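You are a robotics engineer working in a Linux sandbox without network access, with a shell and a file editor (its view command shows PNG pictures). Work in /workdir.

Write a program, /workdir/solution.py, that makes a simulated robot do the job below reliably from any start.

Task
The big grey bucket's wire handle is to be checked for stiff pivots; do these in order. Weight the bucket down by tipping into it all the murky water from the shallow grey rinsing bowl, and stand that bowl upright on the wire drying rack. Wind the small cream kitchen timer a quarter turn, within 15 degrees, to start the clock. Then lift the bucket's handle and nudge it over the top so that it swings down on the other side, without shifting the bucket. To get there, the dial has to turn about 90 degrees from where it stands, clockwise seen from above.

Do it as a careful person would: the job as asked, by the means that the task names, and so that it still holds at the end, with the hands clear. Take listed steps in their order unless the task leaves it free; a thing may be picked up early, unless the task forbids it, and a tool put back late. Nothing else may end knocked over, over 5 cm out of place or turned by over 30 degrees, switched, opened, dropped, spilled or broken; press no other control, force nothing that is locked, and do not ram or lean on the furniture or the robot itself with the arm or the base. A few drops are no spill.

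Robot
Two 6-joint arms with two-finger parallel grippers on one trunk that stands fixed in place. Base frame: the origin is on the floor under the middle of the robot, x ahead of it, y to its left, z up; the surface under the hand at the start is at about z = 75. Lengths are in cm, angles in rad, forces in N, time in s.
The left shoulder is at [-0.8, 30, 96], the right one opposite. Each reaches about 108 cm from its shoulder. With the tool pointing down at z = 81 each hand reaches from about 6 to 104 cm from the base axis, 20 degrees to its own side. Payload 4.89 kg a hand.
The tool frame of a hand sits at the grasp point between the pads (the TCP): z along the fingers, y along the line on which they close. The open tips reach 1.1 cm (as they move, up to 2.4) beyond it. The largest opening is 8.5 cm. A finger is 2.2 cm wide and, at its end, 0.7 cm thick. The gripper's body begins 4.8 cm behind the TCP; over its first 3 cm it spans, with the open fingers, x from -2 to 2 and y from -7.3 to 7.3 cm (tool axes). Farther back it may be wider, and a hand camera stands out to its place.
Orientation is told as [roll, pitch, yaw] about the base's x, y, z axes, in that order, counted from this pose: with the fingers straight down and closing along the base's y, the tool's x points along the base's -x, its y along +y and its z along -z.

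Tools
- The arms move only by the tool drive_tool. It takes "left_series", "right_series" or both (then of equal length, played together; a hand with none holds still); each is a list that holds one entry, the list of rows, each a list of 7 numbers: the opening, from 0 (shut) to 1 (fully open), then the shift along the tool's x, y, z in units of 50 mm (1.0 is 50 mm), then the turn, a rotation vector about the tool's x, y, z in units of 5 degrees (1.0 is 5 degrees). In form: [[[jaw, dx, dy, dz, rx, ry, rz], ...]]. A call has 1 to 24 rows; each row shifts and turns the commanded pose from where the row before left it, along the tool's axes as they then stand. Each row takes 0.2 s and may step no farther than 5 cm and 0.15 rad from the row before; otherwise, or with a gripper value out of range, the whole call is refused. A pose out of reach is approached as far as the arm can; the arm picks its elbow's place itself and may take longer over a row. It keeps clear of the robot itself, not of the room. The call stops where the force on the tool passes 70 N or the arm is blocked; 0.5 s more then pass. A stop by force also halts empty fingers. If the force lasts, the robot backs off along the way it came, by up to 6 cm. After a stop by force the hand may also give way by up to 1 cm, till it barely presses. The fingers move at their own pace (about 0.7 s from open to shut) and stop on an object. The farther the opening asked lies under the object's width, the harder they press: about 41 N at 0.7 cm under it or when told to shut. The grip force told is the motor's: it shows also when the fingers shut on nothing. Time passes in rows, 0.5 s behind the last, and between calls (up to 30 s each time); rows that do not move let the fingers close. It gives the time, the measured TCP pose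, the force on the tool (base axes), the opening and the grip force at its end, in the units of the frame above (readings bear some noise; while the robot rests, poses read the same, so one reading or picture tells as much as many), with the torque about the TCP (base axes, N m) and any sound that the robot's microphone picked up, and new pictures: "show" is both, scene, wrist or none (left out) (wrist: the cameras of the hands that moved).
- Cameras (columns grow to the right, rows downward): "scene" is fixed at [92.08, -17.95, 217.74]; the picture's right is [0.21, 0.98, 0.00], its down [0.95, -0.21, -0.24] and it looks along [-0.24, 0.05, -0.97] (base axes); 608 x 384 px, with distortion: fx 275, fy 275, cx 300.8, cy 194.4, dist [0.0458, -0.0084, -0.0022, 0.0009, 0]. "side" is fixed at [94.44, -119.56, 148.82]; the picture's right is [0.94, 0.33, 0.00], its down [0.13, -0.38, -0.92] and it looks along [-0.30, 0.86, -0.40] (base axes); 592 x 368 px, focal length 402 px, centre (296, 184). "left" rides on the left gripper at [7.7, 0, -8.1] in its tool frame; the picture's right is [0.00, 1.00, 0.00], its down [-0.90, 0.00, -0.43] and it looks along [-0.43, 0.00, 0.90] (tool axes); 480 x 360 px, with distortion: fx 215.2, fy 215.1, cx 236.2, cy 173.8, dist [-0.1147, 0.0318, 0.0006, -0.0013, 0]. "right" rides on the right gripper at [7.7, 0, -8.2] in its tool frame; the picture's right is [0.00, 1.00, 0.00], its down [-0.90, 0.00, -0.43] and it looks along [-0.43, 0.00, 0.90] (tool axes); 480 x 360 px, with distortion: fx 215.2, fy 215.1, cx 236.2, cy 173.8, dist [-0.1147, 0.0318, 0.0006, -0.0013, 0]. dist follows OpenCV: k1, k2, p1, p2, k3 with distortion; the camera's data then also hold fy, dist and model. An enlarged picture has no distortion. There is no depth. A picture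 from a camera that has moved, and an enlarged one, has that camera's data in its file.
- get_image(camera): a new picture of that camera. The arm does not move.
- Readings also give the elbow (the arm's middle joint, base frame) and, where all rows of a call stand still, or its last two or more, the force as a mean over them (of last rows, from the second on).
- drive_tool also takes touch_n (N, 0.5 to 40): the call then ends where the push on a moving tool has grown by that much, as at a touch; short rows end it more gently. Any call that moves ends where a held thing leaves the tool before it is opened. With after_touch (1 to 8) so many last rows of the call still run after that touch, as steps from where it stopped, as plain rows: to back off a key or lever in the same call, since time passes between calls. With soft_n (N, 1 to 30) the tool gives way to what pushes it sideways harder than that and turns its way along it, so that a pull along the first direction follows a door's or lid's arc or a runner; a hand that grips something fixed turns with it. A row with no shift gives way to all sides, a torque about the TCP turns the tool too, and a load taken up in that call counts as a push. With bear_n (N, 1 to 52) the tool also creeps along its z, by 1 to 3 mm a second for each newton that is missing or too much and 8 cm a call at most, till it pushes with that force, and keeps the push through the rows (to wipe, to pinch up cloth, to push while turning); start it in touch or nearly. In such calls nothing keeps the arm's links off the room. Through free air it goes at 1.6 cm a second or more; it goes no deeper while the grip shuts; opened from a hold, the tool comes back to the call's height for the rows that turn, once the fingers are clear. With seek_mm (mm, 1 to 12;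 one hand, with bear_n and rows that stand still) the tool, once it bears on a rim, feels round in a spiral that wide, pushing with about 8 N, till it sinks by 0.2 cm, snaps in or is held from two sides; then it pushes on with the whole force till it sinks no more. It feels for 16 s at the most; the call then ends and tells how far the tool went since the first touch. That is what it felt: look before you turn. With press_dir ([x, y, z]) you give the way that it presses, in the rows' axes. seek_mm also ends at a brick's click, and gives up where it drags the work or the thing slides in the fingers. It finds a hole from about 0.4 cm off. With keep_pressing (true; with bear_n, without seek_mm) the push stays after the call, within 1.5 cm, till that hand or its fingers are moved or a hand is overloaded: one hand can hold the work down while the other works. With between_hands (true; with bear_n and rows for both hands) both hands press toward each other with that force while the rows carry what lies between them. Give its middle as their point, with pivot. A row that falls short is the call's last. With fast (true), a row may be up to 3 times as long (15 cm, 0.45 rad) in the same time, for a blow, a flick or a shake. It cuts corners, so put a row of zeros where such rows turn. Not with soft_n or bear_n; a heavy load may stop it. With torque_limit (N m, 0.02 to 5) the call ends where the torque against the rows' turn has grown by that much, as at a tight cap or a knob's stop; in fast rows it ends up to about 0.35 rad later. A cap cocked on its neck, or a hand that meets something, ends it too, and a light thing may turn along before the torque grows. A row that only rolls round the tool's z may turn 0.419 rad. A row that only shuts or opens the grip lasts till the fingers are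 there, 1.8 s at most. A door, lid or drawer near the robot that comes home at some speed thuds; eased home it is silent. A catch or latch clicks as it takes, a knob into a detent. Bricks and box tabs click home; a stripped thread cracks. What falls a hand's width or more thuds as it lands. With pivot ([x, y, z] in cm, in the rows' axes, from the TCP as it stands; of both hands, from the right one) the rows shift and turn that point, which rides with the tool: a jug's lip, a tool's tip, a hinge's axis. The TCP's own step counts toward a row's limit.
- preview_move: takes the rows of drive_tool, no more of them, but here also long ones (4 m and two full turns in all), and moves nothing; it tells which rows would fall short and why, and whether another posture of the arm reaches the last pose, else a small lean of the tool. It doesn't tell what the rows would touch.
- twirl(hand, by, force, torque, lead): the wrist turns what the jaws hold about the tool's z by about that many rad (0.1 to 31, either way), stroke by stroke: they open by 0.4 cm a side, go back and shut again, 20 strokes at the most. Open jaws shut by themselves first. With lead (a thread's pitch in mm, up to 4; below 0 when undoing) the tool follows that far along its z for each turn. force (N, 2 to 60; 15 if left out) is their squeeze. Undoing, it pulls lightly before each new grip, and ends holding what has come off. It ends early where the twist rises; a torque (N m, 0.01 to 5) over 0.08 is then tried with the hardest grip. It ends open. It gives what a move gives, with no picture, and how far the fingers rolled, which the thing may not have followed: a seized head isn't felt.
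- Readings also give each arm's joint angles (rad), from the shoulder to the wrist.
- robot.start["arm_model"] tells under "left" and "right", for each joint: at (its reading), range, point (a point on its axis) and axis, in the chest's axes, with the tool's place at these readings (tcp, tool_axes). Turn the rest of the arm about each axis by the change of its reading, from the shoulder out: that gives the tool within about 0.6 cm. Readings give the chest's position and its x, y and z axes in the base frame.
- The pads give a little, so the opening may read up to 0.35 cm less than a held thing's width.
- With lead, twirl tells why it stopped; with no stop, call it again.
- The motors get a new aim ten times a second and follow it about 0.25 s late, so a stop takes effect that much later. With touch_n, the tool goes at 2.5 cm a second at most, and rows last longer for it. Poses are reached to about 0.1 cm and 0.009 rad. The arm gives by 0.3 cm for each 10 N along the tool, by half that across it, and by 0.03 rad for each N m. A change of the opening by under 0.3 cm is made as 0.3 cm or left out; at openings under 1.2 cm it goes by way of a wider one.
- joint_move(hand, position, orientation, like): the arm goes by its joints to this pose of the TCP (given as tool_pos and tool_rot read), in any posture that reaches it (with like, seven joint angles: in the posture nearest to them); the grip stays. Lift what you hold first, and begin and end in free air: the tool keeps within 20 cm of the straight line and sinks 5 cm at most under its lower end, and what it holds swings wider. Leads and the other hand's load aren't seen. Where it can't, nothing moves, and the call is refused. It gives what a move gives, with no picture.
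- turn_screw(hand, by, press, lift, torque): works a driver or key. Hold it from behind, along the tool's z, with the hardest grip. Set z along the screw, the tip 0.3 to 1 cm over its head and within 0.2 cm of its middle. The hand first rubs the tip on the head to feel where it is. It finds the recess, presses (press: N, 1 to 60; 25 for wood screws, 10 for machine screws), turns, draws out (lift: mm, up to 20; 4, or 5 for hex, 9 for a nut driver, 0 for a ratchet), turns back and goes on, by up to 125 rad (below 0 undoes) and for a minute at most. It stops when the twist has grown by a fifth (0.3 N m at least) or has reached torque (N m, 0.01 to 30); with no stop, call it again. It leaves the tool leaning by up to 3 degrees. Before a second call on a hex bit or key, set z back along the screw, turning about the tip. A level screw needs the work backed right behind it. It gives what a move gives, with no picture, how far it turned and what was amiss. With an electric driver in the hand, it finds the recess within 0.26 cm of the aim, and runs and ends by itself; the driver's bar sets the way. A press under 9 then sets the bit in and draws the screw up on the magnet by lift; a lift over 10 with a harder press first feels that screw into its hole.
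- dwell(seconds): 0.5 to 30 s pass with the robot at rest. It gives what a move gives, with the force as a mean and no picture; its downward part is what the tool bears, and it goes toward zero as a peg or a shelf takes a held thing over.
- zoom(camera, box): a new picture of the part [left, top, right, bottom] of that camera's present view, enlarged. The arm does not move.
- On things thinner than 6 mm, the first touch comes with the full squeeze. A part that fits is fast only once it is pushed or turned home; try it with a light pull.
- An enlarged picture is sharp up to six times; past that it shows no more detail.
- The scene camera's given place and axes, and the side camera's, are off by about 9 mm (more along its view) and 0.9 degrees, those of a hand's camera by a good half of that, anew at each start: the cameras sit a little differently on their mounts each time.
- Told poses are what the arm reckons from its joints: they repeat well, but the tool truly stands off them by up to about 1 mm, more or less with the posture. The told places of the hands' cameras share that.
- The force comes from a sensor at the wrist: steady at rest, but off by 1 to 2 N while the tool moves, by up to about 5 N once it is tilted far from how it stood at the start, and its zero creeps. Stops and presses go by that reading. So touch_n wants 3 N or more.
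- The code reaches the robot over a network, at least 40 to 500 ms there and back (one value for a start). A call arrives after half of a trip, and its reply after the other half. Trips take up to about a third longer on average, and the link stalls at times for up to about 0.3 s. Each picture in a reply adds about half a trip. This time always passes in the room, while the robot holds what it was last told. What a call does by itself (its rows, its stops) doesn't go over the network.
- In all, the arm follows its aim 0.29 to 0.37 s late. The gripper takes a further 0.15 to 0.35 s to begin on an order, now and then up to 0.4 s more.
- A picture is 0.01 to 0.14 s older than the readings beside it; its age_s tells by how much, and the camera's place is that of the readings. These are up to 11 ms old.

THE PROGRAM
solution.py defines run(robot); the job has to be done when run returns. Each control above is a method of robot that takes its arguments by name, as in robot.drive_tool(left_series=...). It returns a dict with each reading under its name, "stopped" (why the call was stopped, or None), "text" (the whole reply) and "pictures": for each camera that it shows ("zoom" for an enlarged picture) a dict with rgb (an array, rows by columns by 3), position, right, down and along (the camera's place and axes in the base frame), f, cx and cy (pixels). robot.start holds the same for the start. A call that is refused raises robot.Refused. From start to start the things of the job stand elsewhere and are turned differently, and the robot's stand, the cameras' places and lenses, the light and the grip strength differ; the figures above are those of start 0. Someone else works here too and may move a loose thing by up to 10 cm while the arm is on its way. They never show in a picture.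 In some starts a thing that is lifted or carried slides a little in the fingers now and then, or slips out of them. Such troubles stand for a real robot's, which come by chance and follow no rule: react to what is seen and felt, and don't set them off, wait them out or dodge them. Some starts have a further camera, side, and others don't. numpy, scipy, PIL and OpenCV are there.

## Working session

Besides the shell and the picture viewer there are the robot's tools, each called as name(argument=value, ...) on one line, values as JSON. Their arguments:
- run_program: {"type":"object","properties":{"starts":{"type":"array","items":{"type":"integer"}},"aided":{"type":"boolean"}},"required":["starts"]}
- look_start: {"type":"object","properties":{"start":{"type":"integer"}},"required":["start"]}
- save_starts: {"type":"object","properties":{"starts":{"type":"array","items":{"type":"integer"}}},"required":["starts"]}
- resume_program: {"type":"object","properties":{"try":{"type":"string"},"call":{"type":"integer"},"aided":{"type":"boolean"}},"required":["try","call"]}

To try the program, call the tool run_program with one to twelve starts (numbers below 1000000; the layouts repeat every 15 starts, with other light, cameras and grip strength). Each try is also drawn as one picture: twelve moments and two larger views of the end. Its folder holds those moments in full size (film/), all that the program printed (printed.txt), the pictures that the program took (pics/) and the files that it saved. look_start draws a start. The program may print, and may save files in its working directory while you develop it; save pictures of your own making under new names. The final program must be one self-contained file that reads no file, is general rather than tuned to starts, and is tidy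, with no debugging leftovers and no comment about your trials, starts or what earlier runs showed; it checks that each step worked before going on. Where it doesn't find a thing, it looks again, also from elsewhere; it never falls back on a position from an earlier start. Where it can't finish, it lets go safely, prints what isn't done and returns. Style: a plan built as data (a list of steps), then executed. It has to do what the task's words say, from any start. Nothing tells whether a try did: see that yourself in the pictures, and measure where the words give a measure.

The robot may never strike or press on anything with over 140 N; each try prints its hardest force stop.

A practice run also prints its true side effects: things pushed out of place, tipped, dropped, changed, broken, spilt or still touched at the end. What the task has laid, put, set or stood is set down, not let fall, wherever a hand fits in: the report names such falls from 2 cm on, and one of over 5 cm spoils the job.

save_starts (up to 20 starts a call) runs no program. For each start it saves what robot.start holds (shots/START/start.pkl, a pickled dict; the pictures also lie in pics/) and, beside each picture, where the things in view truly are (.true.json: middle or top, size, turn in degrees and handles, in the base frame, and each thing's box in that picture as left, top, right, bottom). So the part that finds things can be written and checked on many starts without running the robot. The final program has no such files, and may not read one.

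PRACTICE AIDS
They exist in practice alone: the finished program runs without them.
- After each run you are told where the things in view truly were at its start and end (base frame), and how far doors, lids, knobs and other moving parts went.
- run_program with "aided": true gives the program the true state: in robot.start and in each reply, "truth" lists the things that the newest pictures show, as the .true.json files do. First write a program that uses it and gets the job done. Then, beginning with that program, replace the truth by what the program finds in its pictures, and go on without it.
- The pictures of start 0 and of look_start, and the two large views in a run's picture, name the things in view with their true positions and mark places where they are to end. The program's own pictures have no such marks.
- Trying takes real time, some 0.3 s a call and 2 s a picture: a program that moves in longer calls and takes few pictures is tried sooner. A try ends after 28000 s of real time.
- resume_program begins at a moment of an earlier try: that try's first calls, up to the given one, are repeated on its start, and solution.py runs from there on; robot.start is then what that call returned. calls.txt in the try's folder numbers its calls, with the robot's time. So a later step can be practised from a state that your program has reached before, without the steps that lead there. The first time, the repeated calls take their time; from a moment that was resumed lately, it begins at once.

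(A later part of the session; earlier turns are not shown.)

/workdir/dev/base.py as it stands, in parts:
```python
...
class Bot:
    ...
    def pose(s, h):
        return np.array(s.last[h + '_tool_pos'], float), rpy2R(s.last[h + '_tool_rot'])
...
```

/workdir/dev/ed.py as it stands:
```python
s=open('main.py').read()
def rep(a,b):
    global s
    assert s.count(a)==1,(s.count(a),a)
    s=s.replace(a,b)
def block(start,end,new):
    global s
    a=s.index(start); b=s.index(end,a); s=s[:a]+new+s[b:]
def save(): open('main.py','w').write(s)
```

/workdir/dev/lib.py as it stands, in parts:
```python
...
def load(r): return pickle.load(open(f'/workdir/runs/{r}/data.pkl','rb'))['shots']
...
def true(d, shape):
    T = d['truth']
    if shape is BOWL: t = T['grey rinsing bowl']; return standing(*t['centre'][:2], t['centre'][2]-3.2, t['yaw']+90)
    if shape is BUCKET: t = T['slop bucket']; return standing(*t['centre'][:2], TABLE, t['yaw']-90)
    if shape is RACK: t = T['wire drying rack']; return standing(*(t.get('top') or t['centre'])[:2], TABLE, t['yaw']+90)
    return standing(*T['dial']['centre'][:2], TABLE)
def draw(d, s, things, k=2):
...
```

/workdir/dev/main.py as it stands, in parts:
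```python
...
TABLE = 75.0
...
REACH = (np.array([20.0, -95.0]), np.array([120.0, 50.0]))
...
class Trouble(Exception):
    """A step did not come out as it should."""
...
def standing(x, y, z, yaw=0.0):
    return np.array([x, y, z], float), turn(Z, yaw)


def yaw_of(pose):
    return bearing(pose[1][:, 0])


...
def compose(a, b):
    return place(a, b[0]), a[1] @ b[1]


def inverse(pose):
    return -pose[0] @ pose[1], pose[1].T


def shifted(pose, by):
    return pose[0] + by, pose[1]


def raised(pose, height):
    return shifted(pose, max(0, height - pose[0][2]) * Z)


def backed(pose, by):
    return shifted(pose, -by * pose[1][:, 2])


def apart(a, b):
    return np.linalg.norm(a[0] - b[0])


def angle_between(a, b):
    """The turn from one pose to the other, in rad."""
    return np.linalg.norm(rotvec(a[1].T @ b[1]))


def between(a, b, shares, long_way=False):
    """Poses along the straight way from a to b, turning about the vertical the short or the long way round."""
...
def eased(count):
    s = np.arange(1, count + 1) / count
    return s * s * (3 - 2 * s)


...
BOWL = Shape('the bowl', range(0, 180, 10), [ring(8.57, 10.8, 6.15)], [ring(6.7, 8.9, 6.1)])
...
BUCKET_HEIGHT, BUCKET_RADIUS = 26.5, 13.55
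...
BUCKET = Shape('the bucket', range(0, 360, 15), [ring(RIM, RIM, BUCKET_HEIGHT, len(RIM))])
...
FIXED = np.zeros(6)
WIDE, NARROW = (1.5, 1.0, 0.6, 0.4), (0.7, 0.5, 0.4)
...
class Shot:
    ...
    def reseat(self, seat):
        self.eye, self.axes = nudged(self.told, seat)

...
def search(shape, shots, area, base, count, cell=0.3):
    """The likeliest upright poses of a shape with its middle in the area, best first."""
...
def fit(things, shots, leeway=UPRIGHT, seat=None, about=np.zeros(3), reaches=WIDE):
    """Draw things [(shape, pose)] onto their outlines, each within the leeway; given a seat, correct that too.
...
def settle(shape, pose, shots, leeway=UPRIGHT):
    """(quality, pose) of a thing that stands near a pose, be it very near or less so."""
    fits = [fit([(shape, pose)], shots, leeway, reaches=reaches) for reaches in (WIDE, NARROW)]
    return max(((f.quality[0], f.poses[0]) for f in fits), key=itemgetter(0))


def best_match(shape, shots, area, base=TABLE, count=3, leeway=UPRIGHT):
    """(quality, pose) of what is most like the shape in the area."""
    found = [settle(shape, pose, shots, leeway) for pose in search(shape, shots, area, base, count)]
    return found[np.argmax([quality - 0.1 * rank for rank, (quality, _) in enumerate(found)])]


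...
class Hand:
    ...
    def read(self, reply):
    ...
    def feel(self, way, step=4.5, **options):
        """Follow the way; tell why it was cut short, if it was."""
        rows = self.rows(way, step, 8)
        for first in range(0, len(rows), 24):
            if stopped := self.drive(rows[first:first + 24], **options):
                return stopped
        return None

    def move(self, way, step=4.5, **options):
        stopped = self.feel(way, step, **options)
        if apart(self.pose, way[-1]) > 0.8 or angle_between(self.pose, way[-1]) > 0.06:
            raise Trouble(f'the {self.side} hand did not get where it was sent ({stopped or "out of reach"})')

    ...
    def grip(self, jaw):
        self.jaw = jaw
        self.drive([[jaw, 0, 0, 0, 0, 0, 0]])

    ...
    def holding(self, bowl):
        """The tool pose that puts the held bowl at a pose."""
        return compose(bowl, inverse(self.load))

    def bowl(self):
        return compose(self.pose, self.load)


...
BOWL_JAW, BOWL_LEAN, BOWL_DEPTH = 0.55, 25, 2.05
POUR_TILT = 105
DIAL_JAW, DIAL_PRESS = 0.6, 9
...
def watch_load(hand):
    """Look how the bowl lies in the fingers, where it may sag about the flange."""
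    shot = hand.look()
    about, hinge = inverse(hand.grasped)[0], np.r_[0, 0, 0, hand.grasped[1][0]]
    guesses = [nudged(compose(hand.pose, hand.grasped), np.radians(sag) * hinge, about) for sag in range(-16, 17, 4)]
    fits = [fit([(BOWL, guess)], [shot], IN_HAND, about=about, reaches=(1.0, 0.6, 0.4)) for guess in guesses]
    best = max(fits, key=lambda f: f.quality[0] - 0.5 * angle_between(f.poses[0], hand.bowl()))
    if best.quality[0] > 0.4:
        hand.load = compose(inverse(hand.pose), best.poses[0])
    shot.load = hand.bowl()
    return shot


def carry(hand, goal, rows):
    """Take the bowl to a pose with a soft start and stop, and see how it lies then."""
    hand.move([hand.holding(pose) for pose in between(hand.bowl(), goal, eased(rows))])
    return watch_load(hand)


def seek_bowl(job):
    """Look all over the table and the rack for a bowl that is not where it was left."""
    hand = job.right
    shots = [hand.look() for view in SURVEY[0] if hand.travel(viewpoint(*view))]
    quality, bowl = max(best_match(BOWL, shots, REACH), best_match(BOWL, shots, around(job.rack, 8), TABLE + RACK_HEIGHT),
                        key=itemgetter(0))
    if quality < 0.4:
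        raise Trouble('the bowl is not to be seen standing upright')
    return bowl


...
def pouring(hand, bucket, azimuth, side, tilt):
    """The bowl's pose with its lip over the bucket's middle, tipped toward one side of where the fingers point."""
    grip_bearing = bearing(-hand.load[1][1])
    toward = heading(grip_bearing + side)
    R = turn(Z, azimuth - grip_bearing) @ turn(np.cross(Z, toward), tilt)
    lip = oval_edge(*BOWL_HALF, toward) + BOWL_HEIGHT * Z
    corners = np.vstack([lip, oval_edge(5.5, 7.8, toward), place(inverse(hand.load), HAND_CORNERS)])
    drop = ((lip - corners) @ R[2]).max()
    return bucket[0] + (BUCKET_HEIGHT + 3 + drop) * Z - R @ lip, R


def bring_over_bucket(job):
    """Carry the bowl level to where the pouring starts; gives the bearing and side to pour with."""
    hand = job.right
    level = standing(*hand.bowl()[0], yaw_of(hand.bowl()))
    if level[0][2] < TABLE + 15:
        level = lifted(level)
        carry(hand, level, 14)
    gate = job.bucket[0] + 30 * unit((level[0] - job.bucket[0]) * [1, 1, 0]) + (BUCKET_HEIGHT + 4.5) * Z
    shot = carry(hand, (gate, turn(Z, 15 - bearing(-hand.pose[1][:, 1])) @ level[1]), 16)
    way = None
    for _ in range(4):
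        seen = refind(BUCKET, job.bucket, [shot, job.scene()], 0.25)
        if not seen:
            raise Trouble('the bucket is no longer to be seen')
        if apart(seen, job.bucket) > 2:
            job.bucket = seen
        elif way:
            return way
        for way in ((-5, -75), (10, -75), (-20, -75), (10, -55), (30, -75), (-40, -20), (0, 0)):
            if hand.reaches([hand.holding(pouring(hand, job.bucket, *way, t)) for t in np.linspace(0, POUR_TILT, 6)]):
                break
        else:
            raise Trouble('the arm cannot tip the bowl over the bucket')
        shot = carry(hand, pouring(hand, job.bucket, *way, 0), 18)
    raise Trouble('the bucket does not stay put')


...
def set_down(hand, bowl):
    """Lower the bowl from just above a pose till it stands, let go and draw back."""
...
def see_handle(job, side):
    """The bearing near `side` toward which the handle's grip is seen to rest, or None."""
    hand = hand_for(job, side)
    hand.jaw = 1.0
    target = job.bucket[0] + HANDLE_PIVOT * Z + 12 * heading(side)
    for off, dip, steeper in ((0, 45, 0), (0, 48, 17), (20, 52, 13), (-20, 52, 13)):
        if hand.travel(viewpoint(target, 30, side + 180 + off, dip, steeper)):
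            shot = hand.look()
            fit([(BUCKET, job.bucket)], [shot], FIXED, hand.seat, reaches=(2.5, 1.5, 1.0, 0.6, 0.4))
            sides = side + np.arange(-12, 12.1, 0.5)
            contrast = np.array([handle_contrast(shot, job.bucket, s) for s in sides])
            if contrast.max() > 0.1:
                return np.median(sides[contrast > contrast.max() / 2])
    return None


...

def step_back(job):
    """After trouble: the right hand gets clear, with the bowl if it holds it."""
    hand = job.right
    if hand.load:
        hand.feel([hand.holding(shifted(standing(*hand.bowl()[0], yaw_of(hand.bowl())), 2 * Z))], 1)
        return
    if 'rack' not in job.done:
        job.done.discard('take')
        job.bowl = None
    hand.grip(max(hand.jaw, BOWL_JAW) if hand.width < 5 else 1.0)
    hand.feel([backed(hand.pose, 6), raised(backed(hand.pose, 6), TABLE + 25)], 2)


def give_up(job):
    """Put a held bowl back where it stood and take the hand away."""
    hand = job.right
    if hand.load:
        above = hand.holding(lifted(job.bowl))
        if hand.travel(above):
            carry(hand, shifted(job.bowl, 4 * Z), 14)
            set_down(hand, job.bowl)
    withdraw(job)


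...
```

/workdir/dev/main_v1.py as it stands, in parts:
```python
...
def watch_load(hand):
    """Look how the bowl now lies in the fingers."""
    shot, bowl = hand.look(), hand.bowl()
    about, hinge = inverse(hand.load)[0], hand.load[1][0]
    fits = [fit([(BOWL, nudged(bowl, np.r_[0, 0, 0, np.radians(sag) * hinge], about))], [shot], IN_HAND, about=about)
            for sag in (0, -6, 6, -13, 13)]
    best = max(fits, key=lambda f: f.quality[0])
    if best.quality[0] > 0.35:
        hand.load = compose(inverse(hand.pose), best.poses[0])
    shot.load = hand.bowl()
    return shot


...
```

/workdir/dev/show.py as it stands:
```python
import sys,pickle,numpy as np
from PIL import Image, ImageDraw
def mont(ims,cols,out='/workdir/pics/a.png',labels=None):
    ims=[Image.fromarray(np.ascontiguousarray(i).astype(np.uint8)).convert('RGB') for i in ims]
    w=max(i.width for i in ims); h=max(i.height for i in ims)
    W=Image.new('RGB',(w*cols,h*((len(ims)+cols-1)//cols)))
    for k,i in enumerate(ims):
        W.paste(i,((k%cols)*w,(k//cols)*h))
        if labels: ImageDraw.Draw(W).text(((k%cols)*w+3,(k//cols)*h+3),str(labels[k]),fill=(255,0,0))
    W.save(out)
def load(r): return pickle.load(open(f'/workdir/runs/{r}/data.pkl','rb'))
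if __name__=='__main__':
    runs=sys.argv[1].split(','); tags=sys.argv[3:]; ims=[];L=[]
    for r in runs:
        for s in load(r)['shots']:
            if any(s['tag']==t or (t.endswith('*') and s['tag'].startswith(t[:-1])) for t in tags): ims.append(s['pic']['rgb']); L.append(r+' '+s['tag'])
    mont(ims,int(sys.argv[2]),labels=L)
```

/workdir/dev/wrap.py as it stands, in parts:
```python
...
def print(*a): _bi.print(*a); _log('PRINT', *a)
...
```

```bash
cd /workdir/runs; for r in 013_start38 014_start53 015_start53; do echo $r; sed -n '/== swing/,$p' $r/log.txt | grep -v preview | cut -c1-200; done
```

```text
013_start38
 158.7 == swing the bucket's handle over
 173.3   fit see_handle [38] | bucket q0.74 err [-0.24 -0.05] yaw 2.1 seat [-0.19 -0.1  -0.69] [-0.03  0.21 -0.56]
 173.3   see_handle -176 -177.42222813182204 contrast 0.30
 178.1   refind push_over bucket [39] [0.62 0.61 0.32] err [-0.39  0.02] yaw -4.3
 190.3   see_handle 3 None contrast -9.00
 190.3 PRINT swing the bucket's handle over: the handle does not hang on the other side
 190.3 == end False cpu 0.8 w 0.0
 190.3 == step back
 195.2 == end True cpu 0.0 w 8.5
 195.2 == swing the bucket's handle over
 206.7   fit see_handle [42] | bucket q0.71 err [-0.2  -0.02] yaw 1.4 seat [-0.17 -0.12 -0.61] [-0.11  0.26 -0.56]
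 209.0   fit see_handle [43] | bucket q0.79 err [-0.2  -0.02] yaw 1.4 seat [-0.18 -0.07 -0.66] [ 0.    0.22 -0.56]
 211.3   fit see_handle [44] | bucket q0.76 err [-0.2  -0.02] yaw 1.4 seat [-0.19 -0.16 -0.45] [-0.25  0.26 -0.51]
 214.2   fit see_handle [45] | bucket q0.66 err [-0.2  -0.02] yaw 1.4 seat [-0.19 -0.26 -0.58] [-0.33  0.26 -0.53]
 214.2   see_handle -177 None contrast -0.07
 214.2   see_handle 3 None contrast -9.00
 214.2 PRINT swing the bucket's handle over: the handle does not hang on the other side
 214.2 == end False cpu 0.8 w 8.5
 214.2 == step back
 218.7 == end True cpu 0.0 w 8.5
 218.7 == swing the bucket's handle over
 230.1   fit see_handle [48] | bucket q0.82 err [-0.19 -0.04] yaw 0.8 seat [-0.18 -0.19 -0.53] [-0.24  0.23 -0.56]
 232.4   fit see_handle [49] | bucket q0.76 err [-0.19 -0.04] yaw 0.8 seat [-0.21 -0.01 -0.7 ] [ 0.07  0.22 -0.52]
 234.7   fit see_handle [50] | bucket q0.74 err [-0.19 -0.04] yaw 0.8 seat [-0.2  -0.11 -0.49] [-0.21  0.25 -0.5 ]
 237.6   fit see_handle [51] | bucket q0.70 err [-0.19 -0.04] yaw 0.8 seat [-0.2  -0.27 -0.51] [-0.37  0.24 -0.53]
 237.6   see_handle -177 None contrast -0.06
 237.6   see_handle 3 None contrast -9.00
 237.6 PRINT swing the bucket's handle over: the handle does not hang on the other side
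 237.6 == end False cpu 0.7 w 8.5
 237.6 == step back
 242.1 == end True cpu 0.0 w 8.5
 242.1 == let go safely
 245.9 == end True cpu 0.0 w 8.5
 245.9 PRINT not done: swing the bucket's handle over; take the hands clear
014_start53
 160.8 == swing the bucket's handle over
 174.3   fit see_handle [38] | bucket q0.57 err [0.06 0.16] yaw 145.6 seat [ 0.39 -0.07 -0.25] [-0.27 -0.3   0.69]
 176.5   fit see_handle [39] | bucket q0.33 err [0.06 0.16] yaw 145.6 seat [ 1.03 -0.05 -0.73] [-0.15 -0.61  0.67]
 178.7   fit see_handle [40] | bucket q0.44 err [0.06 0.16] yaw 145.6 seat [0.36 0.17 0.14] [-0.14 -0.67  0.67]
 181.5   fit see_handle [41] | bucket q0.45 err [0.06 0.16] yaw 145.6 seat [ 0.36 -0.08 -0.76] [-0.11 -0.63  0.68]
 181.5   see_handle -31 None contrast 0.00
 186.7   see_handle 149 None contrast -9.00
 186.7 PRINT swing the bucket's handle over: the bucket's handle not found
 186.7 == end False cpu 0.8 w 8.47
 186.7 == step back
 190.5 == end True cpu 0.0 w 8.47
 190.5 == swing the bucket's handle over
 203.2   fit see_handle [44] | bucket q0.35 err [0.04 0.14] yaw 165.9 seat [ 0.38 -0.06 -0.91] [-0.13 -0.63  0.67]
 205.4   fit see_handle [45] | bucket q0.32 err [0.04 0.14] yaw 165.9 seat [ 0.36  0.16 -0.76] [-0.14 -1.44  0.68]
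 208.2   fit see_handle [46] | bucket q0.51 err [0.04 0.14] yaw 165.9 seat [ 0.39 -0.06 -0.89] [-0.14 -0.62  0.66]
 208.2   see_handle -11 None contrast -0.02
 214.1   fit see_handle [47] | bucket q0.47 err [0.04 0.14] yaw 165.9 seat [ 0.37  1.43 -0.28] [ 1.38 -0.68  0.64]
 216.3   fit see_handle [48] | bucket q0.19 err [0.04 0.14] yaw 165.9 seat [ 1.22 -0.09 -3.05] [-0.1  -0.62  0.68]
 218.5   fit see_handle [49] | bucket q0.32 err [0.04 0.14] yaw 165.9 seat [ 0.02  0.51 -0.74] [-0.11 -0.66  0.7 ]
 221.3   fit see_handle [50] | bucket q0.27 err [0.04 0.14] yaw 165.9 seat [ 1.01 -0.08 -1.28] [-0.12 -0.63  0.67]
 221.3   see_handle 169 None contrast 0.00
 221.3 PRINT swing the bucket's handle over: the bucket's handle not found
 221.3 == end False cpu 1.1 w 8.47
 221.3 == step back
 224.2 == end True cpu 0.0 w 8.47
 224.2 == swing the bucket's handle over
 235.4   fit see_handle [53] | bucket q0.49 err [0.02 0.13] yaw 156.1 seat [ 0.38 -0.02 -0.47] [-0.11 -0.36  0.71]
 237.6   fit see_handle [54] | bucket q0.33 err [0.02 0.13] yaw 156.1 seat [ 1.03  0.08 -0.8 ] [-0.16 -0.62  0.66]
 239.8   fit see_handle [55] | bucket q0.48 err [0.02 0.13] yaw 156.1 seat [0.4  0.2  0.16] [-0.1  -0.62  0.64]
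 242.7   fit see_handle [56] | bucket q0.49 err [0.02 0.13] yaw 156.1 seat [ 0.48 -0.09 -0.87] [-0.13 -0.6   0.62]
 242.7   see_handle -21 None contrast 0.00
 248.5   fit see_handle [57] | bucket q0.50 err [0.02 0.13] yaw 156.1 seat [ 0.4   1.25 -0.53] [ 1.35 -0.28 -4.18]
 251.6   fit see_handle [58] | bucket q0.22 err [0.02 0.13] yaw 156.1 seat [ 1.81 -0.09 -3.09] [-0.11 -0.63  0.68]
 253.9   fit see_handle [59] | bucket q0.21 err [0.02 0.13] yaw 156.1 seat [ 0.37  1.26 -0.78] [-0.11 -0.62  0.68]
 256.7   fit see_handle [60] | bucket q0.22 err [0.02 0.13] yaw 156.1 seat [ 1.32 -0.09 -0.95] [-0.11 -0.65  0.67]
 256.7   see_handle 159 None contrast 0.00
 256.7 PRINT swing the bucket's handle over: the bucket's handle not found
 256.7 == end False cpu 1.4 w 8.47
 256.7 == step back
 259.8 == end True cpu 0.0 w 8.47
 259.8 == let go safely
 264.1 == end True cpu 0.0 w 8.47
 264.1 PRINT not done: swing the bucket's handle over; take the hands clear
015_start53
 177.5 == swing the bucket's handle over
 187.6   spout err [0.01 0.18] yaw -1.0
 187.6   spout err [-0.    0.16] yaw -1.0
 187.6   spout err [-0.    0.16] yaw -1.0
 197.2   spout err [-0.02  0.17] yaw -1.0
 197.2   spout err [0.   0.18] yaw -1.0
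 197.2   spout err [0.01 0.18] yaw -1.0
 201.7   fit see_handle [43] | bucket q0.25 err [0.01 0.18] yaw -1.0 seat [0.37 1.47 0.37] [-0.14 -0.69  0.67]
 204.8   fit see_handle [44] | bucket q0.33 err [0.01 0.18] yaw -1.0 seat [ 1.78  1.29 -0.81] [-0.13 -0.64  0.65]
 207.0   fit see_handle [45] | bucket q0.25 err [0.01 0.18] yaw -1.0 seat [ 0.94  1.64 -0.83] [-0.13 -0.63  0.64]
 209.8   fit see_handle [46] | bucket q0.23 err [0.01 0.18] yaw -1.0 seat [-0.38  1.7  -0.78] [-0.13 -0.65  0.66]
 209.8   see_handle -178 None contrast 0.00
 218.0   fit see_handle [47] | bucket q0.53 err [0.01 0.18] yaw -1.0 seat [ 0.29 -0.07 -0.4 ] [-0.11 -0.68  0.69]
 220.2   fit see_handle [48] | bucket q0.57 err [0.01 0.18] yaw -1.0 seat [ 0.32 -0.09 -0.26] [-0.11 -0.72  0.7 ]
 222.9   fit see_handle [49] | bucket q0.63 err [0.01 0.18] yaw -1.0 seat [ 0.24 -0.08 -0.32] [-0.1  -0.67  0.68]
 222.9   see_handle 2 None contrast -0.04
 222.9 PRINT swing the bucket's handle over: the bucket's handle not found
 222.9 == end False cpu 2.0 w 8.51
 222.9 == step back
 226.1 == end True cpu 0.0 w 8.51
 226.1 == swing the bucket's handle over
 237.6   spout err [0.02 0.21] yaw -1.0
 237.6   spout err [0.04 0.22] yaw -1.0
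 237.6   spout err [0.01 0.22] yaw -1.0
 242.2   fit see_handle [52] | bucket q0.46 err [0.01 0.22] yaw -1.0 seat [0.4  1.74 0.42] [ 0.29 -0.69  0.63]
 244.4   fit see_handle [53] | bucket q0.49 err [0.01 0.22] yaw -1.0 seat [ 0.43 -0.14 -0.5 ] [-0.04 -0.59  0.64]
 244.4   see_handle -178 -177.75000000000003 contrast 0.34
 249.5   refind push_over bucket [54] [0.62 0.58 0.57 0.57 0.3  0.29] err [0.63 0.64] yaw 1.3
 270.0   fit see_handle [55] | bucket q0.59 err [0.01 0.22] yaw -1.0 seat [ 0.29 -0.08 -0.39] [-0.11 -0.69  0.69]
 270.0   see_handle 2 1.9999999999999716 contrast 0.41
 270.0 == end True cpu 1.3 w 8.51
 270.0 == take the hands clear
 277.5 == end True cpu 0.0 w 8.51
 277.5 PRINT all done
```

```bash
cd /workdir/dev; cp main.py main_v2.py; cat > e1.py <<'E'
exec(open('ed.py').read())
rep("""    \"\"\"Look how the bowl lies in the fingers, where it may sag about the flange.\"\"\"""","""    \"\"\"Look how the bowl lies in the fingers, where its weight may make it sag about the flange.\"\"\"""")
rep("for sag in range(-16, 17, 4)]","for sag in range(-20, 5, 4)]")
rep("    if best.quality[0] > 0.4:\n        hand.load","    if best.quality[0] > 0.35:\n        hand.load")
block("def carry(","def seek_bowl",'''def carry(hand, goal, rows):
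    """Take the bowl to a pose with a soft start and stop, and set it right if it has sagged on the way."""
    hand.move([hand.holding(pose) for pose in between(hand.bowl(), goal, eased(rows))])
    shot = watch_load(hand)
    if angle_between(hand.bowl(), goal) > 0.08:
        hand.feel([hand.holding(pose) for pose in between(hand.bowl(), goal, eased(6))])
        shot = watch_load(hand)
    return shot


''')
rep("""    if quality < 0.4:
        raise Trouble('the bowl is not to be seen standing upright')""","""    if quality < 0.4 or apart(bowl, job.bucket) < BUCKET_RADIUS:
        raise Trouble('the bowl is not to be seen standing upright')""")
rep("(BUCKET_HEIGHT + 3 + drop)","(BUCKET_HEIGHT + POUR_GAP + drop)")
rep("(BUCKET_HEIGHT + 4.5) * Z","(BUCKET_HEIGHT + POUR_GAP + 1) * Z")
rep("POUR_TILT = 105","POUR_TILT, POUR_GAP = 105, 4")
rep("""            fit([(BUCKET, job.bucket)], [shot], FIXED, hand.seat, reaches=(2.5, 1.5, 1.0, 0.6, 0.4))
""","""            fits = [fit([(BUCKET, job.bucket)], [shot], FIXED, hand.seat, reaches=r) for r in (NARROW, WIDE, (2.5, *WIDE))]
            shot.reseat(max(fits, key=lambda f: f.quality).seat)
""")
block("def step_back(","def give_up",'''def step_back(job):
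    """After trouble: a bowl that is well in hand is kept, level; otherwise the hands let go and get clear."""
    hand = job.right
    if hand.load and 'take' in job.done:
        hand.feel([hand.holding(shifted(standing(*hand.bowl()[0], yaw_of(hand.bowl())), 2 * Z))], 1)
        return
    if hand.load:
        set_down(hand, job.bowl)
    if 'rack' not in job.done:
        job.done.discard('take')
        job.bowl = None
    for hand in (job.left, job.right):
        if hand.pose[0][2] < TABLE + 42:
            if hand.width > 0.5:
                hand.grip(BOWL_JAW if hand.width < 5 else 1.0)
            hand.feel([backed(hand.pose, 6), raised(backed(hand.pose, 6), TABLE + 25)], 2)


''')
save()
E
python e1.py; sed -n '/^def take_bowl/,/^HAND_CORNERS/p' main.py | head -5
cat > fake2.py <<'E'
_left = {'take': 1, 'rack': 1}
_carry = carry
def carry(hand, goal, rows):
    r = _carry(hand, goal, rows)
    if rows == 7 and _left['take']: _left['take'] -= 1; raise Trouble('FAKE after lift')
    return r
_fa = find_again
def find_again(job, shape, pose, azimuth=0, **o):
    r = _fa(job, shape, pose, azimuth, **o)
    if 'leeway' in o and _left['rack']: _left['rack'] -= 1; raise Trouble('FAKE on rack')
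    return r
E
cat main.py wrap.py fake2.py > ../solution.py
```

```text
def take_bowl(job):
    hand = job.right
    hand.jaw = BOWL_JAW
    bowl, job.bowl = job.bowl or seek_bowl(job), None
    gaps = [(7, 4), (5.5, 0)]
```

run_program(starts=[68,70,61], aided=true)

```text
start 68: the program ran to its end; ended at 329 s after 211 calls; force stops 0; side effects: none; picture: runs/016_start68/film.png
truly, at the start (base frame, cm): grey rinsing bowl middle [99.7, -22.0, 78.2], turned -50.0 degrees; slop bucket middle [45.0, 6.3, 88.2], turned -88.0 degrees; wire drying rack top [38.0, -23.0, 77.2], turned -90.0 degrees; dial middle [40.5, -44.9, 79.8], turned to 0.0 degrees (shut 0.0, open 355.0); slop bucket handle middle [31.7, 5.7, 98.8], turned to 93.0 degrees (shut 93.0, open -93.0)
truly, at the end (base frame, cm): grey rinsing bowl middle [37.8, -23.0, 80.4], turned 97.0 degrees; slop bucket middle [45.0, 6.3, 88.2], turned -88.0 degrees; wire drying rack top [38.0, -23.0, 77.2], turned -90.0 degrees; dial middle [40.2, -45.0, 79.8], turned to 83.6 degrees (shut 0.0, open 355.0); slop bucket handle middle [58.3, 6.9, 98.8], turned to -93.0 degrees (shut 93.0, open -93.0); leopard spotted pot middle [64.7, -33.7, 84.5], turned -90.0 degrees; kitchen timer middle [40.2, -45.0, 76.7], turned -9.0 degrees; wire drying rack middle [38.0, -23.0, 76.1], turned -90.0 degrees; lilac turntable middle [63.9, -35.4, 78.2], turned to -0.0 degrees (shut 0.0, open 360.0)
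truly, parts that move: dial turns from 0 (shut) to 355 (open) degrees: 0 at the start, 0 to 88.9 on the way, 83.6 at the end; slop bucket handle turns from 93 (shut) to -93 (open) degrees: 93 at the start, -93 to 93 on the way, -93 at the end; lilac turntable turns from 0 (shut) to 360 (open) degrees: -0 at the start, -0 to -0 on the way, -0 at the end; kitchen scale tare button slides from 0 (shut) to 2 (open) mm: -0 at the start, -0 to -0 on the way, -0 at the end
take hold of the bowl: FAKE after lift
bowl tipped to 106 degrees, about 320 ml poured
stand the bowl on the rack: FAKE on rack
dial turned by 90 degrees
all done

start 70: the program ran to its end; ended at 358 s after 237 calls; force stops 0; side effects: water bowl was dropped, not set down; picture: runs/016_start70/film.png
truly, at the start (base frame, cm): grey rinsing bowl middle [99.7, -22.0, 78.2], turned -50.0 degrees; slop bucket middle [47.0, 10.0, 88.2], turned 0.0 degrees; wire drying rack top [38.0, -23.0, 77.2], turned -90.0 degrees; dial middle [36.6, -62.0, 79.8], turned to 0.0 degrees (shut 0.0, open 355.0); slop bucket handle middle [47.0, -3.3, 98.8], turned to 93.0 degrees (shut 93.0, open -93.0)
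truly, at the end (base frame, cm): grey rinsing bowl middle [37.9, -23.0, 80.4], turned 93.0 degrees; slop bucket middle [47.0, 10.0, 88.2], turned 0.0 degrees; wire drying rack top [38.0, -23.0, 77.2], turned -90.0 degrees; dial middle [36.8, -61.9, 79.8], turned to 89.7 degrees (shut 0.0, open 355.0); slop bucket handle middle [47.0, 23.3, 98.8], turned to -93.0 degrees (shut 93.0, open -93.0); leopard spotted pot middle [64.7, -33.7, 84.5], turned -90.0 degrees; wire drying rack middle [38.0, -23.0, 76.1], turned -90.0 degrees; lilac turntable middle [63.9, -35.4, 78.2], turned to -0.0 degrees (shut 0.0, open 360.0)
truly, parts that move: dial turns from 0 (shut) to 355 (open) degrees: 0 at the start, 0 to 95.4 on the way, 89.7 at the end; slop bucket handle turns from 93 (shut) to -93 (open) degrees: 93 at the start, -93 to 93 on the way, -93 at the end; lilac turntable turns from 0 (shut) to 360 (open) degrees: -0 at the start, -0 to -0 on the way, -0 at the end; kitchen scale tare button slides from 0 (shut) to 2 (open) mm: -0 at the start, -0 to -0 on the way, -0 at the end
take hold of the bowl: FAKE after lift
bowl tipped to 106 degrees, about 340 ml poured
stand the bowl on the rack: FAKE on rack
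stand the bowl on the rack: the bowl slipped out of the fingers
dial turned by 94 degrees
all done

start 61: the program ran to its end; ended at 142 s after 99 calls; force stops 0; side effects: none; picture: runs/016_start61/film.png
truly, at the start (base frame, cm): grey rinsing bowl middle [104.7, -22.0, 78.2], turned -50.0 degrees; slop bucket middle [47.7, 8.9, 88.2], turned 12.0 degrees; wire drying rack top [43.0, -23.0, 77.2], turned -90.0 degrees; dial middle [43.9, -41.9, 79.8], turned to 0.0 degrees (shut 0.0, open 355.0); slop bucket handle middle [50.5, -4.1, 98.8], turned to 93.0 degrees (shut 93.0, open -93.0)
truly, at the end (base frame, cm): grey rinsing bowl middle [105.2, -21.7, 78.2], turned -51.0 degrees; slop bucket middle [47.7, 8.9, 88.2], turned 12.0 degrees; wire drying rack top [43.0, -23.0, 77.2], turned -90.0 degrees; dial middle [43.9, -41.9, 79.8], turned to 0.0 degrees (shut 0.0, open 355.0); slop bucket handle middle [50.5, -4.1, 98.8], turned to 93.0 degrees (shut 93.0, open -93.0); kitchen timer middle [43.9, -41.9, 76.7], turned 66.0 degrees; wire drying rack middle [43.0, -23.0, 76.1], turned -90.0 degrees; leopard spotted pot middle [69.7, -33.7, 84.5], turned -90.0 degrees
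truly, parts that move: dial turns from 0 (shut) to 355 (open) degrees: 0 at the start, 0 to 0 on the way, 0 at the end; slop bucket handle turns from 93 (shut) to -93 (open) degrees: 93 at the start, 93 to 93 on the way, 93 at the end; lilac turntable turns from 0 (shut) to 360 (open) degrees: -0 at the start, -0 to -0 on the way, -0 at the end
take hold of the bowl: FAKE after lift
take hold of the bowl: the bowl is not to be seen standing upright
take hold of the bowl: the bowl is not to be seen standing upright
take hold of the bowl: the bowl is not to be seen standing upright
not done: take hold of the bowl; tip the water into the bucket; stand the bowl on the rack; find the timer and read its dial; wind the timer a quarter turn; swing the bucket's handle over; take the hands clear
```

```bash
cd /workdir/runs; sed -n '/== stand the bowl/,/== find the timer/p' 016_start70/log.txt | grep -v "preview\|tick" | cut -c1-190; echo; grep -v preview 016_start61/log.txt | cut -c1-230 | head -30
```

```text
 140.4 == stand the bowl on the rack
 140.4   watch 27 [0.32 0.37 0.35 0.45 0.35 0.64 0.46] err [-0.16 -0.   -0.3 ] yaw -0.6 tilt 2.3/1 sag 2.6
 147.4   watch 28 [0.3  0.4  0.34 0.42 0.5  0.74 0.3 ] err [0.09 0.13 0.04] yaw -2.0 tilt 1.9/2 sag 2.5
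 147.4   refind rack_bowl rack [28] [0.61 0.62 0.65 0.72 0.59 0.61] err [-0.04  0.12] yaw -0.8
 150.4   watch 29 [0.25 0.28 0.4  0.46 0.76 0.75 0.42] err [0.22 0.16 0.05] yaw -1.9 tilt 0.4/1 sag 2.8
 150.4   refind rack_bowl rack [29] [0.58 0.64 0.62 0.59 0.68 0.65] err [-0.01  0.08] yaw -0.6
 153.5   watch 30 [0.3  0.34 0.36 0.38 0.7  0.67 0.33] err [0.15 0.17 0.07] yaw -1.8 tilt 0.7/1 sag 3.0
 157.5   STOP stopped in row 15 (right hand): the force on the tool changed by as much as was asked; the commanded pose now  [-0.8, 1.7, 2.4] 1.48
 162.1   refind find_again bowl [31] [0.7  0.73 0.61 0.71 0.26 0.2 ] err [0.1  0.15 0.09] yaw -1.2 tilt 0.2/0
 162.1 PRINT stand the bowl on the rack: FAKE on rack
 162.1 == end False cpu 1.8 w 4.67
 162.1 == step back
 165.0 == end True cpu 0.0 w 4.67
 165.0 == take hold of the bowl
 191.1   refind find_again bowl [37] [0.44 0.4  0.39 0.44 0.28 0.25] err [-0.04  0.1   0.  ] yaw -1.5 tilt 0.0/0
 193.3   refind find_again bowl [38] [0.65 0.61 0.6  0.66 0.25 0.31] err [-0.01  0.05  0.  ] yaw -0.7 tilt 0.0/0
 200.3   watch 39 [0.35 0.31 0.44 0.67 0.71 0.4  0.37] err [0.34 0.12 0.21] yaw -1.3 tilt 4.5/5 sag 4.5
 200.3 == end True cpu 3.3 w 1.68
 200.3 == stand the bowl on the rack
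 200.3   watch 40 [0.29 0.33 0.28 0.71 0.73 0.42 0.25] err [0.34 0.13 0.2 ] yaw -1.3 tilt 4.4/5 sag 4.5
 202.6   STOP stopped in row 5 (right hand): the held thing left the tool; the commanded pose is now the measured one [0.1, 1.4, 1.5] 0.0
 202.6 PRINT stand the bowl on the rack: the bowl slipped out of the fingers
 202.6 == end False cpu 0.2 w 0.0
 202.6 == step back
 204.3 == end True cpu 0.0 w 0.0
 204.3 == take hold of the bowl
 230.6   refind find_again bowl [46] [0.68 0.58 0.71 0.69 0.22 0.21] err [-0.05  0.19  0.  ] yaw -3.0 tilt 0.0/0
 232.8   refind find_again bowl [47] [0.42 0.45 0.53 0.53 0.17 0.27] err [-0.1   0.12  0.  ] yaw -2.3 tilt 0.0/0
 239.9   watch 48 [0.37 0.3  0.47 0.38 0.38 0.64 0.7 ] err [0.07 0.19 0.03] yaw -2.9 tilt 1.7/1 sag 1.8
 239.9 == end True cpu 3.4 w 1.45
 239.9 == stand the bowl on the rack
 239.9   watch 49 [0.37 0.34 0.33 0.46 0.35 0.68 0.7 ] err [0.07 0.19 0.03] yaw -2.9 tilt 1.7/1 sag 1.8
 243.5   watch 50 [0.29 0.29 0.38 0.35 0.34 0.47 0.74] err [0.04 0.1  0.08] yaw -2.2 tilt 0.1/1 sag 1.7
 243.5   refind rack_bowl rack [50] [0.67 0.66 0.67 0.61 0.64 0.54] err [-0.14  0.15] yaw -0.1
 246.6   watch 51 [0.32 0.39 0.37 0.39 0.69 0.72 0.39] err [0.01 0.09 0.09] yaw -2.8 tilt 3.8/4 sag 2.2
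 246.6   refind rack_bowl rack [51] [0.63 0.67 0.6  0.58 0.62 0.62] err [-0.01  0.06] yaw -0.0
 249.7   watch 52 [0.29 0.32 0.3  0.4  0.65 0.68 0.31] err [0.03 0.17 0.02] yaw -3.0 tilt 0.5/1 sag 2.1
 253.6   STOP stopped in row 16 (right hand): the force on the tool changed by as much as was asked; the commanded pose now  [-0.1, 1.8, 3.5] 1.39
 259.1   refind find_again bowl [53] [0.71 0.7  0.72 0.7  0.3  0.26] err [0.06 0.08 0.04] yaw -0.8 tilt 0.7/0
 259.1 == end True cpu 1.9 w 4.64
 259.1 == find the timer and read its dial

   0.0 == take the left arm out of the way
   7.6 == end True cpu 0.0 w 8.53
   7.6 == find the bowl, the bucket and the rack
  25.4   fit survey_table [3, 4, 5] | bowl q0.32 err [-0.43 -0.77  0.  ] yaw 22.9 tilt 0.0/0 | bucket q0.47 err [ 0.02 -0.05] yaw -1.0 | rack q0.66 err [-0.12  0.3 ] yaw -0.3 seat [-1.18  0.68 -0.13] [-0.02  0.23  0.09]
  25.4   fit survey_table [3, 4, 5] | bowl q0.58 err [ 0.07 -0.23  0.  ] yaw -1.3 tilt 0.0/0 | bucket q0.47 err [ 0.15 -0.03] yaw 1.1 | rack q0.74 err [-0.04  0.16] yaw -0.6 seat [-1.01  0.25  0.04] [-0.5  -0.07  0.16]
  25.4   fit survey_table [6] | bowl q0.31 err [ 0.07 -0.23  0.  ] yaw -1.3 tilt 0.0/0 | bucket q0.76 err [ 0.15 -0.03] yaw 1.1 | rack q0.48 err [-0.04  0.16] yaw -0.6 seat [-0.03 -0.05 -4.28] [ 0.   -0.35  0.13]
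  25.4 == end True cpu 11.5 w 8.53
  25.4 == take hold of the bowl
  43.2   refind find_again bowl [7] [0.7  0.7  0.69 0.71 0.24 0.18] err [0.41 0.11 0.  ] yaw -0.7 tilt 0.0/0
  45.6   refind find_again bowl [8] [0.74 0.78 0.78 0.78 0.17 0.12] err [0.48 0.15 0.  ] yaw -1.3 tilt 0.0/0
  53.0   watch 9 [0.2  0.37 0.32 0.29 0.49 0.44 0.27] err [-0.03 -0.21  0.1 ] yaw -0.0 tilt 3.4/1 sag 3.8
  53.0 PRINT take hold of the bowl: FAKE after lift
  53.0 == end False cpu 0.8 w 1.4
  53.0 == step back
  55.8   watch 10 [0.26 0.36 0.33 0.37 0.47 0.53 0.31] err [ 0.02 -0.14 -0.04] yaw 0.1 tilt 0.8/2 sag 3.2
  59.7   STOP stopped in row 14 (right hand): the force on the tool changed by as much as was asked; the commanded pose now  [0.6, -1.4, -2.0] 1.43
  67.5 == end True cpu 0.2 w 4.72
  67.5 == take hold of the bowl
  85.9 PRINT take hold of the bowl: the bowl is not to be seen standing upright
  85.9 == end False cpu 2.7 w 4.67
  85.9 == step back
  91.6 == end True cpu 0.0 w 4.72
  91.6 == take hold of the bowl
 109.2 PRINT take hold of the bowl: the bowl is not to be seen standing upright
 109.2 == end False cpu 2.6 w 4.67
 109.2 == step back
 114.8 == end True cpu 0.0 w 4.72
 114.8 == take hold of the bowl
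 132.4 PRINT take hold of the bowl: the bowl is not to be seen standing upright
 132.4 == end False cpu 2.6 w 4.67
```

View /workdir/runs/016_start70/film.png

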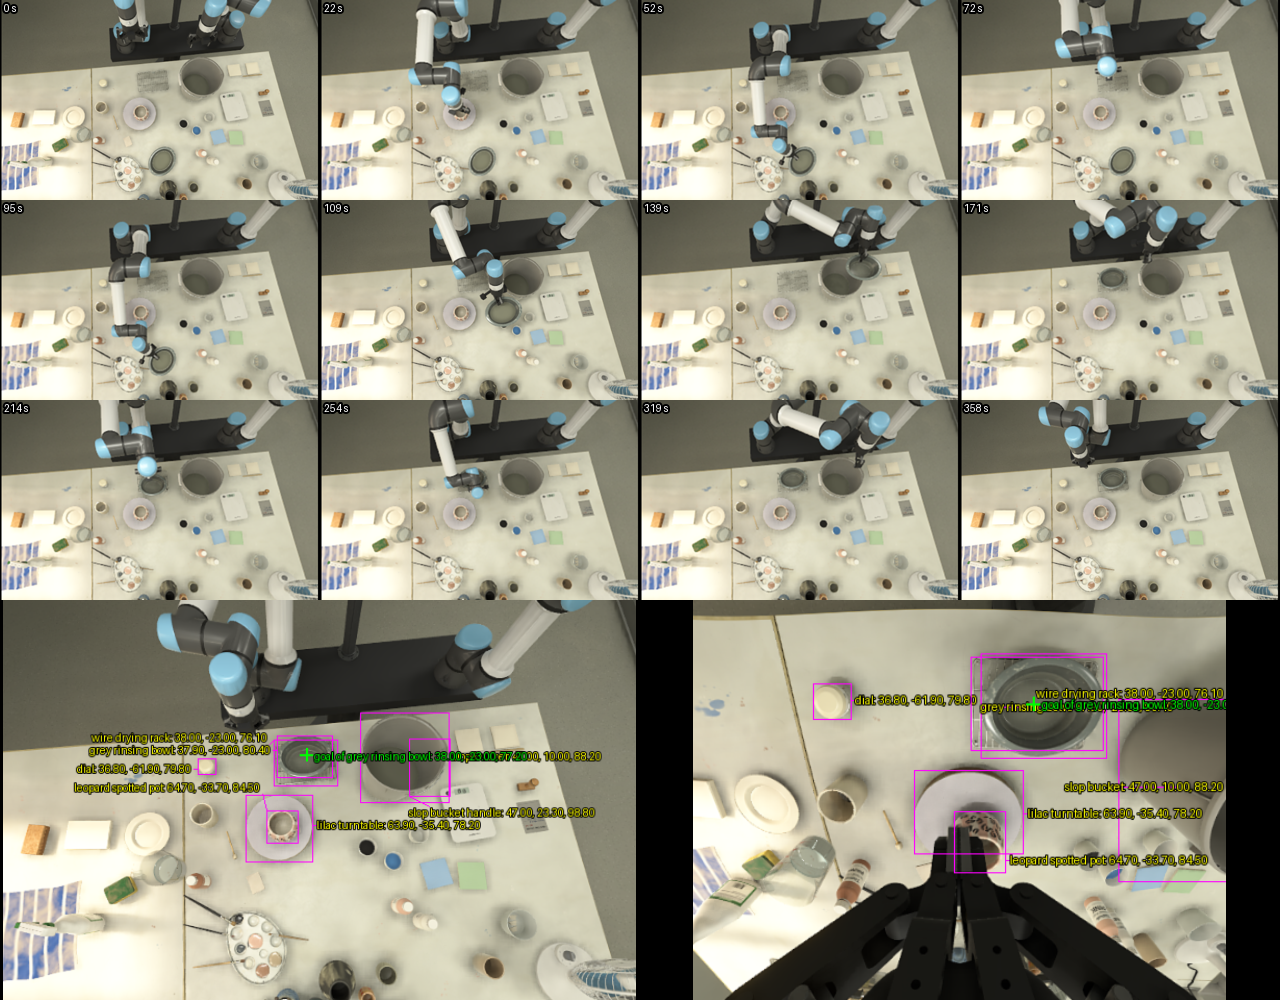

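```bash
cd /workdir/dev; grep -n "" ../runs/016_start70/calls.txt | sed -n '118,136p' | cut -c1-200; cat > t9.py <<'E'
from lib import *
D=load('016_start70')
ims=[]
for i in (27,38,39,40,47,48):
    d=D[i]; s=shot(d); print(i,d['tag'],d['width'],d['pose'][0],d['truth']['grey rinsing bowl'], d['load'] and inverse(d['load'])[0])
    ims.append(draw(d,s,[(BOWL,compose(d['pose'],d['load']))] if d['load'] else [],k=1))
mont(ims,3)
D=load('016_start61')
print([ (i,d['tag']) for i,d in enumerate(D)][10:18])
sh=[shot(d) for d in D[11:16]]
print(best_match(BOWL,sh,REACH)); print([settle(BOWL,true(D[15],BOWL),[s])[0] for s in sh], settle(BOWL,true(D[15],BOWL),sh)); print([p[0] for p in search(BOWL,sh,REACH,TABLE,8)])
mont([draw(d,shot(d),[(BOWL,true(D[15],BOWL))],k=1) for d in D[1:6]+D[11:12]],3,out='/workdir/pics/b.png')
E
python t9.py
```

```text
118:118 181.1 s preview_move
119:119 183.5 s drive_tool
120:120 183.6 s get_image
121:121 186.2 s preview_move
122:122 191.1 s drive_tool
123:123 191.2 s get_image
124:124 191.6 s preview_move
125:125 193.3 s drive_tool
126:126 193.4 s get_image
127:127 196.6 s drive_tool
128:128 198.2 s drive_tool
129:129 200.3 s drive_tool
130:130 200.4 s get_image
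131:131 200.7 s get_image
132:132 200.9 s preview_move
133:133 202.6 s drive_tool
134:134 204.3 s drive_tool
135:135 204.3 s preview_move
136:136 210.3 s drive_tool
27 look<watch_load<rack_bowl 1.48 [ 39.97  20.88 109.89] {'name': 'grey rinsing bowl', 'centre': [46.7, 20.8, 108.9], 'size': [21.8, 17.0, 6.4], 'yaw': -99.0, 'tilt': 1, 'foot_top_z': [105.5, 112.2]} [-6.44 -1.03  4.34]
38 look<find_again<find_again 4.67 [ 46.51 -21.68  86.26] {'name': 'grey rinsing bowl', 'centre': [37.8, -23.1, 80.4], 'size': [21.8, 17.0, 6.4], 'yaw': 92.0, 'tilt': 0, 'foot_top_z': [77.2, 83.6]} None
39 look<watch_load<carry 1.68 [ 44.28 -22.04  84.29] {'name': 'grey rinsing bowl', 'centre': [37.6, -23.2, 82.0], 'size': [21.8, 17.0, 6.4], 'yaw': 93.0, 'tilt': 5, 'foot_top_z': [77.9, 86.1]} [6.5  0.86 4.05]
40 look<watch_load<rack_bowl 1.68 [ 44.28 -22.04  84.29] {'name': 'grey rinsing bowl', 'centre': [37.6, -23.2, 82.0], 'size': [21.8, 17.0, 6.4], 'yaw': 93.0, 'tilt': 5, 'foot_top_z': [77.9, 86.1]} [6.5  0.88 4.78]
47 look<find_again<find_again 4.67 [ 52.3  -22.12  86.27] {'name': 'grey rinsing bowl', 'centre': [43.5, -23.3, 80.4], 'size': [21.8, 17.0, 6.4], 'yaw': 91.0, 'tilt': 0, 'foot_top_z': [77.2, 83.6]} None
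48 look<watch_load<carry 1.45 [ 49.92 -22.42  84.34] {'name': 'grey rinsing bowl', 'centre': [43.3, -23.4, 83.6], 'size': [21.8, 17.0, 6.4], 'yaw': 92.0, 'tilt': 1, 'foot_top_z': [80.2, 86.9]} [6.54 0.88 4.1 ]
[(10, 'look<watch_load<carry'), (11, 'look<seek_bowl<take_bowl'), (12, 'look<seek_bowl<take_bowl'), (13, 'look<seek_bowl<take_bowl'), (14, 'look<seek_bowl<take_bowl'), (15, 'look<seek_bowl<take_bowl'), (16, 'look<seek_bowl<take_bowl'), (17, 'look<seek_bowl<take_bowl')]
(np.float64(0.37295734521114465), (array([106.23, -22.91,  75.  ]), array([[ 0.59, -0.81,  0.  ],
       [ 0.81,  0.59,  0.  ],
       [ 0.  ,  0.  ,  1.  ]])))
[np.float64(0.5962794789096766), 0, 0, np.float64(0.5581395348837209), np.float64(0.6307922738497375)] (np.float64(0.5138045386444751), (array([105.3 , -21.95,  75.  ]), array([[ 0.81, -0.59,  0.  ],
       [ 0.59,  0.81,  0.  ],
       [ 0.  ,  0.  ,  1.  ]])))
[array([102.8, -21.8,  75. ]), array([106.7, -22.7,  75. ]), array([ 98.9, -20.9,  75. ]), array([ 65. , -79.7,  75. ]), array([ 67.4, -31.4,  75. ]), array([ 63.2, -32.3,  75. ]), array([ 72.5, -34.7,  75. ]), array([ 61.4, -81.5,  75. ])]
```

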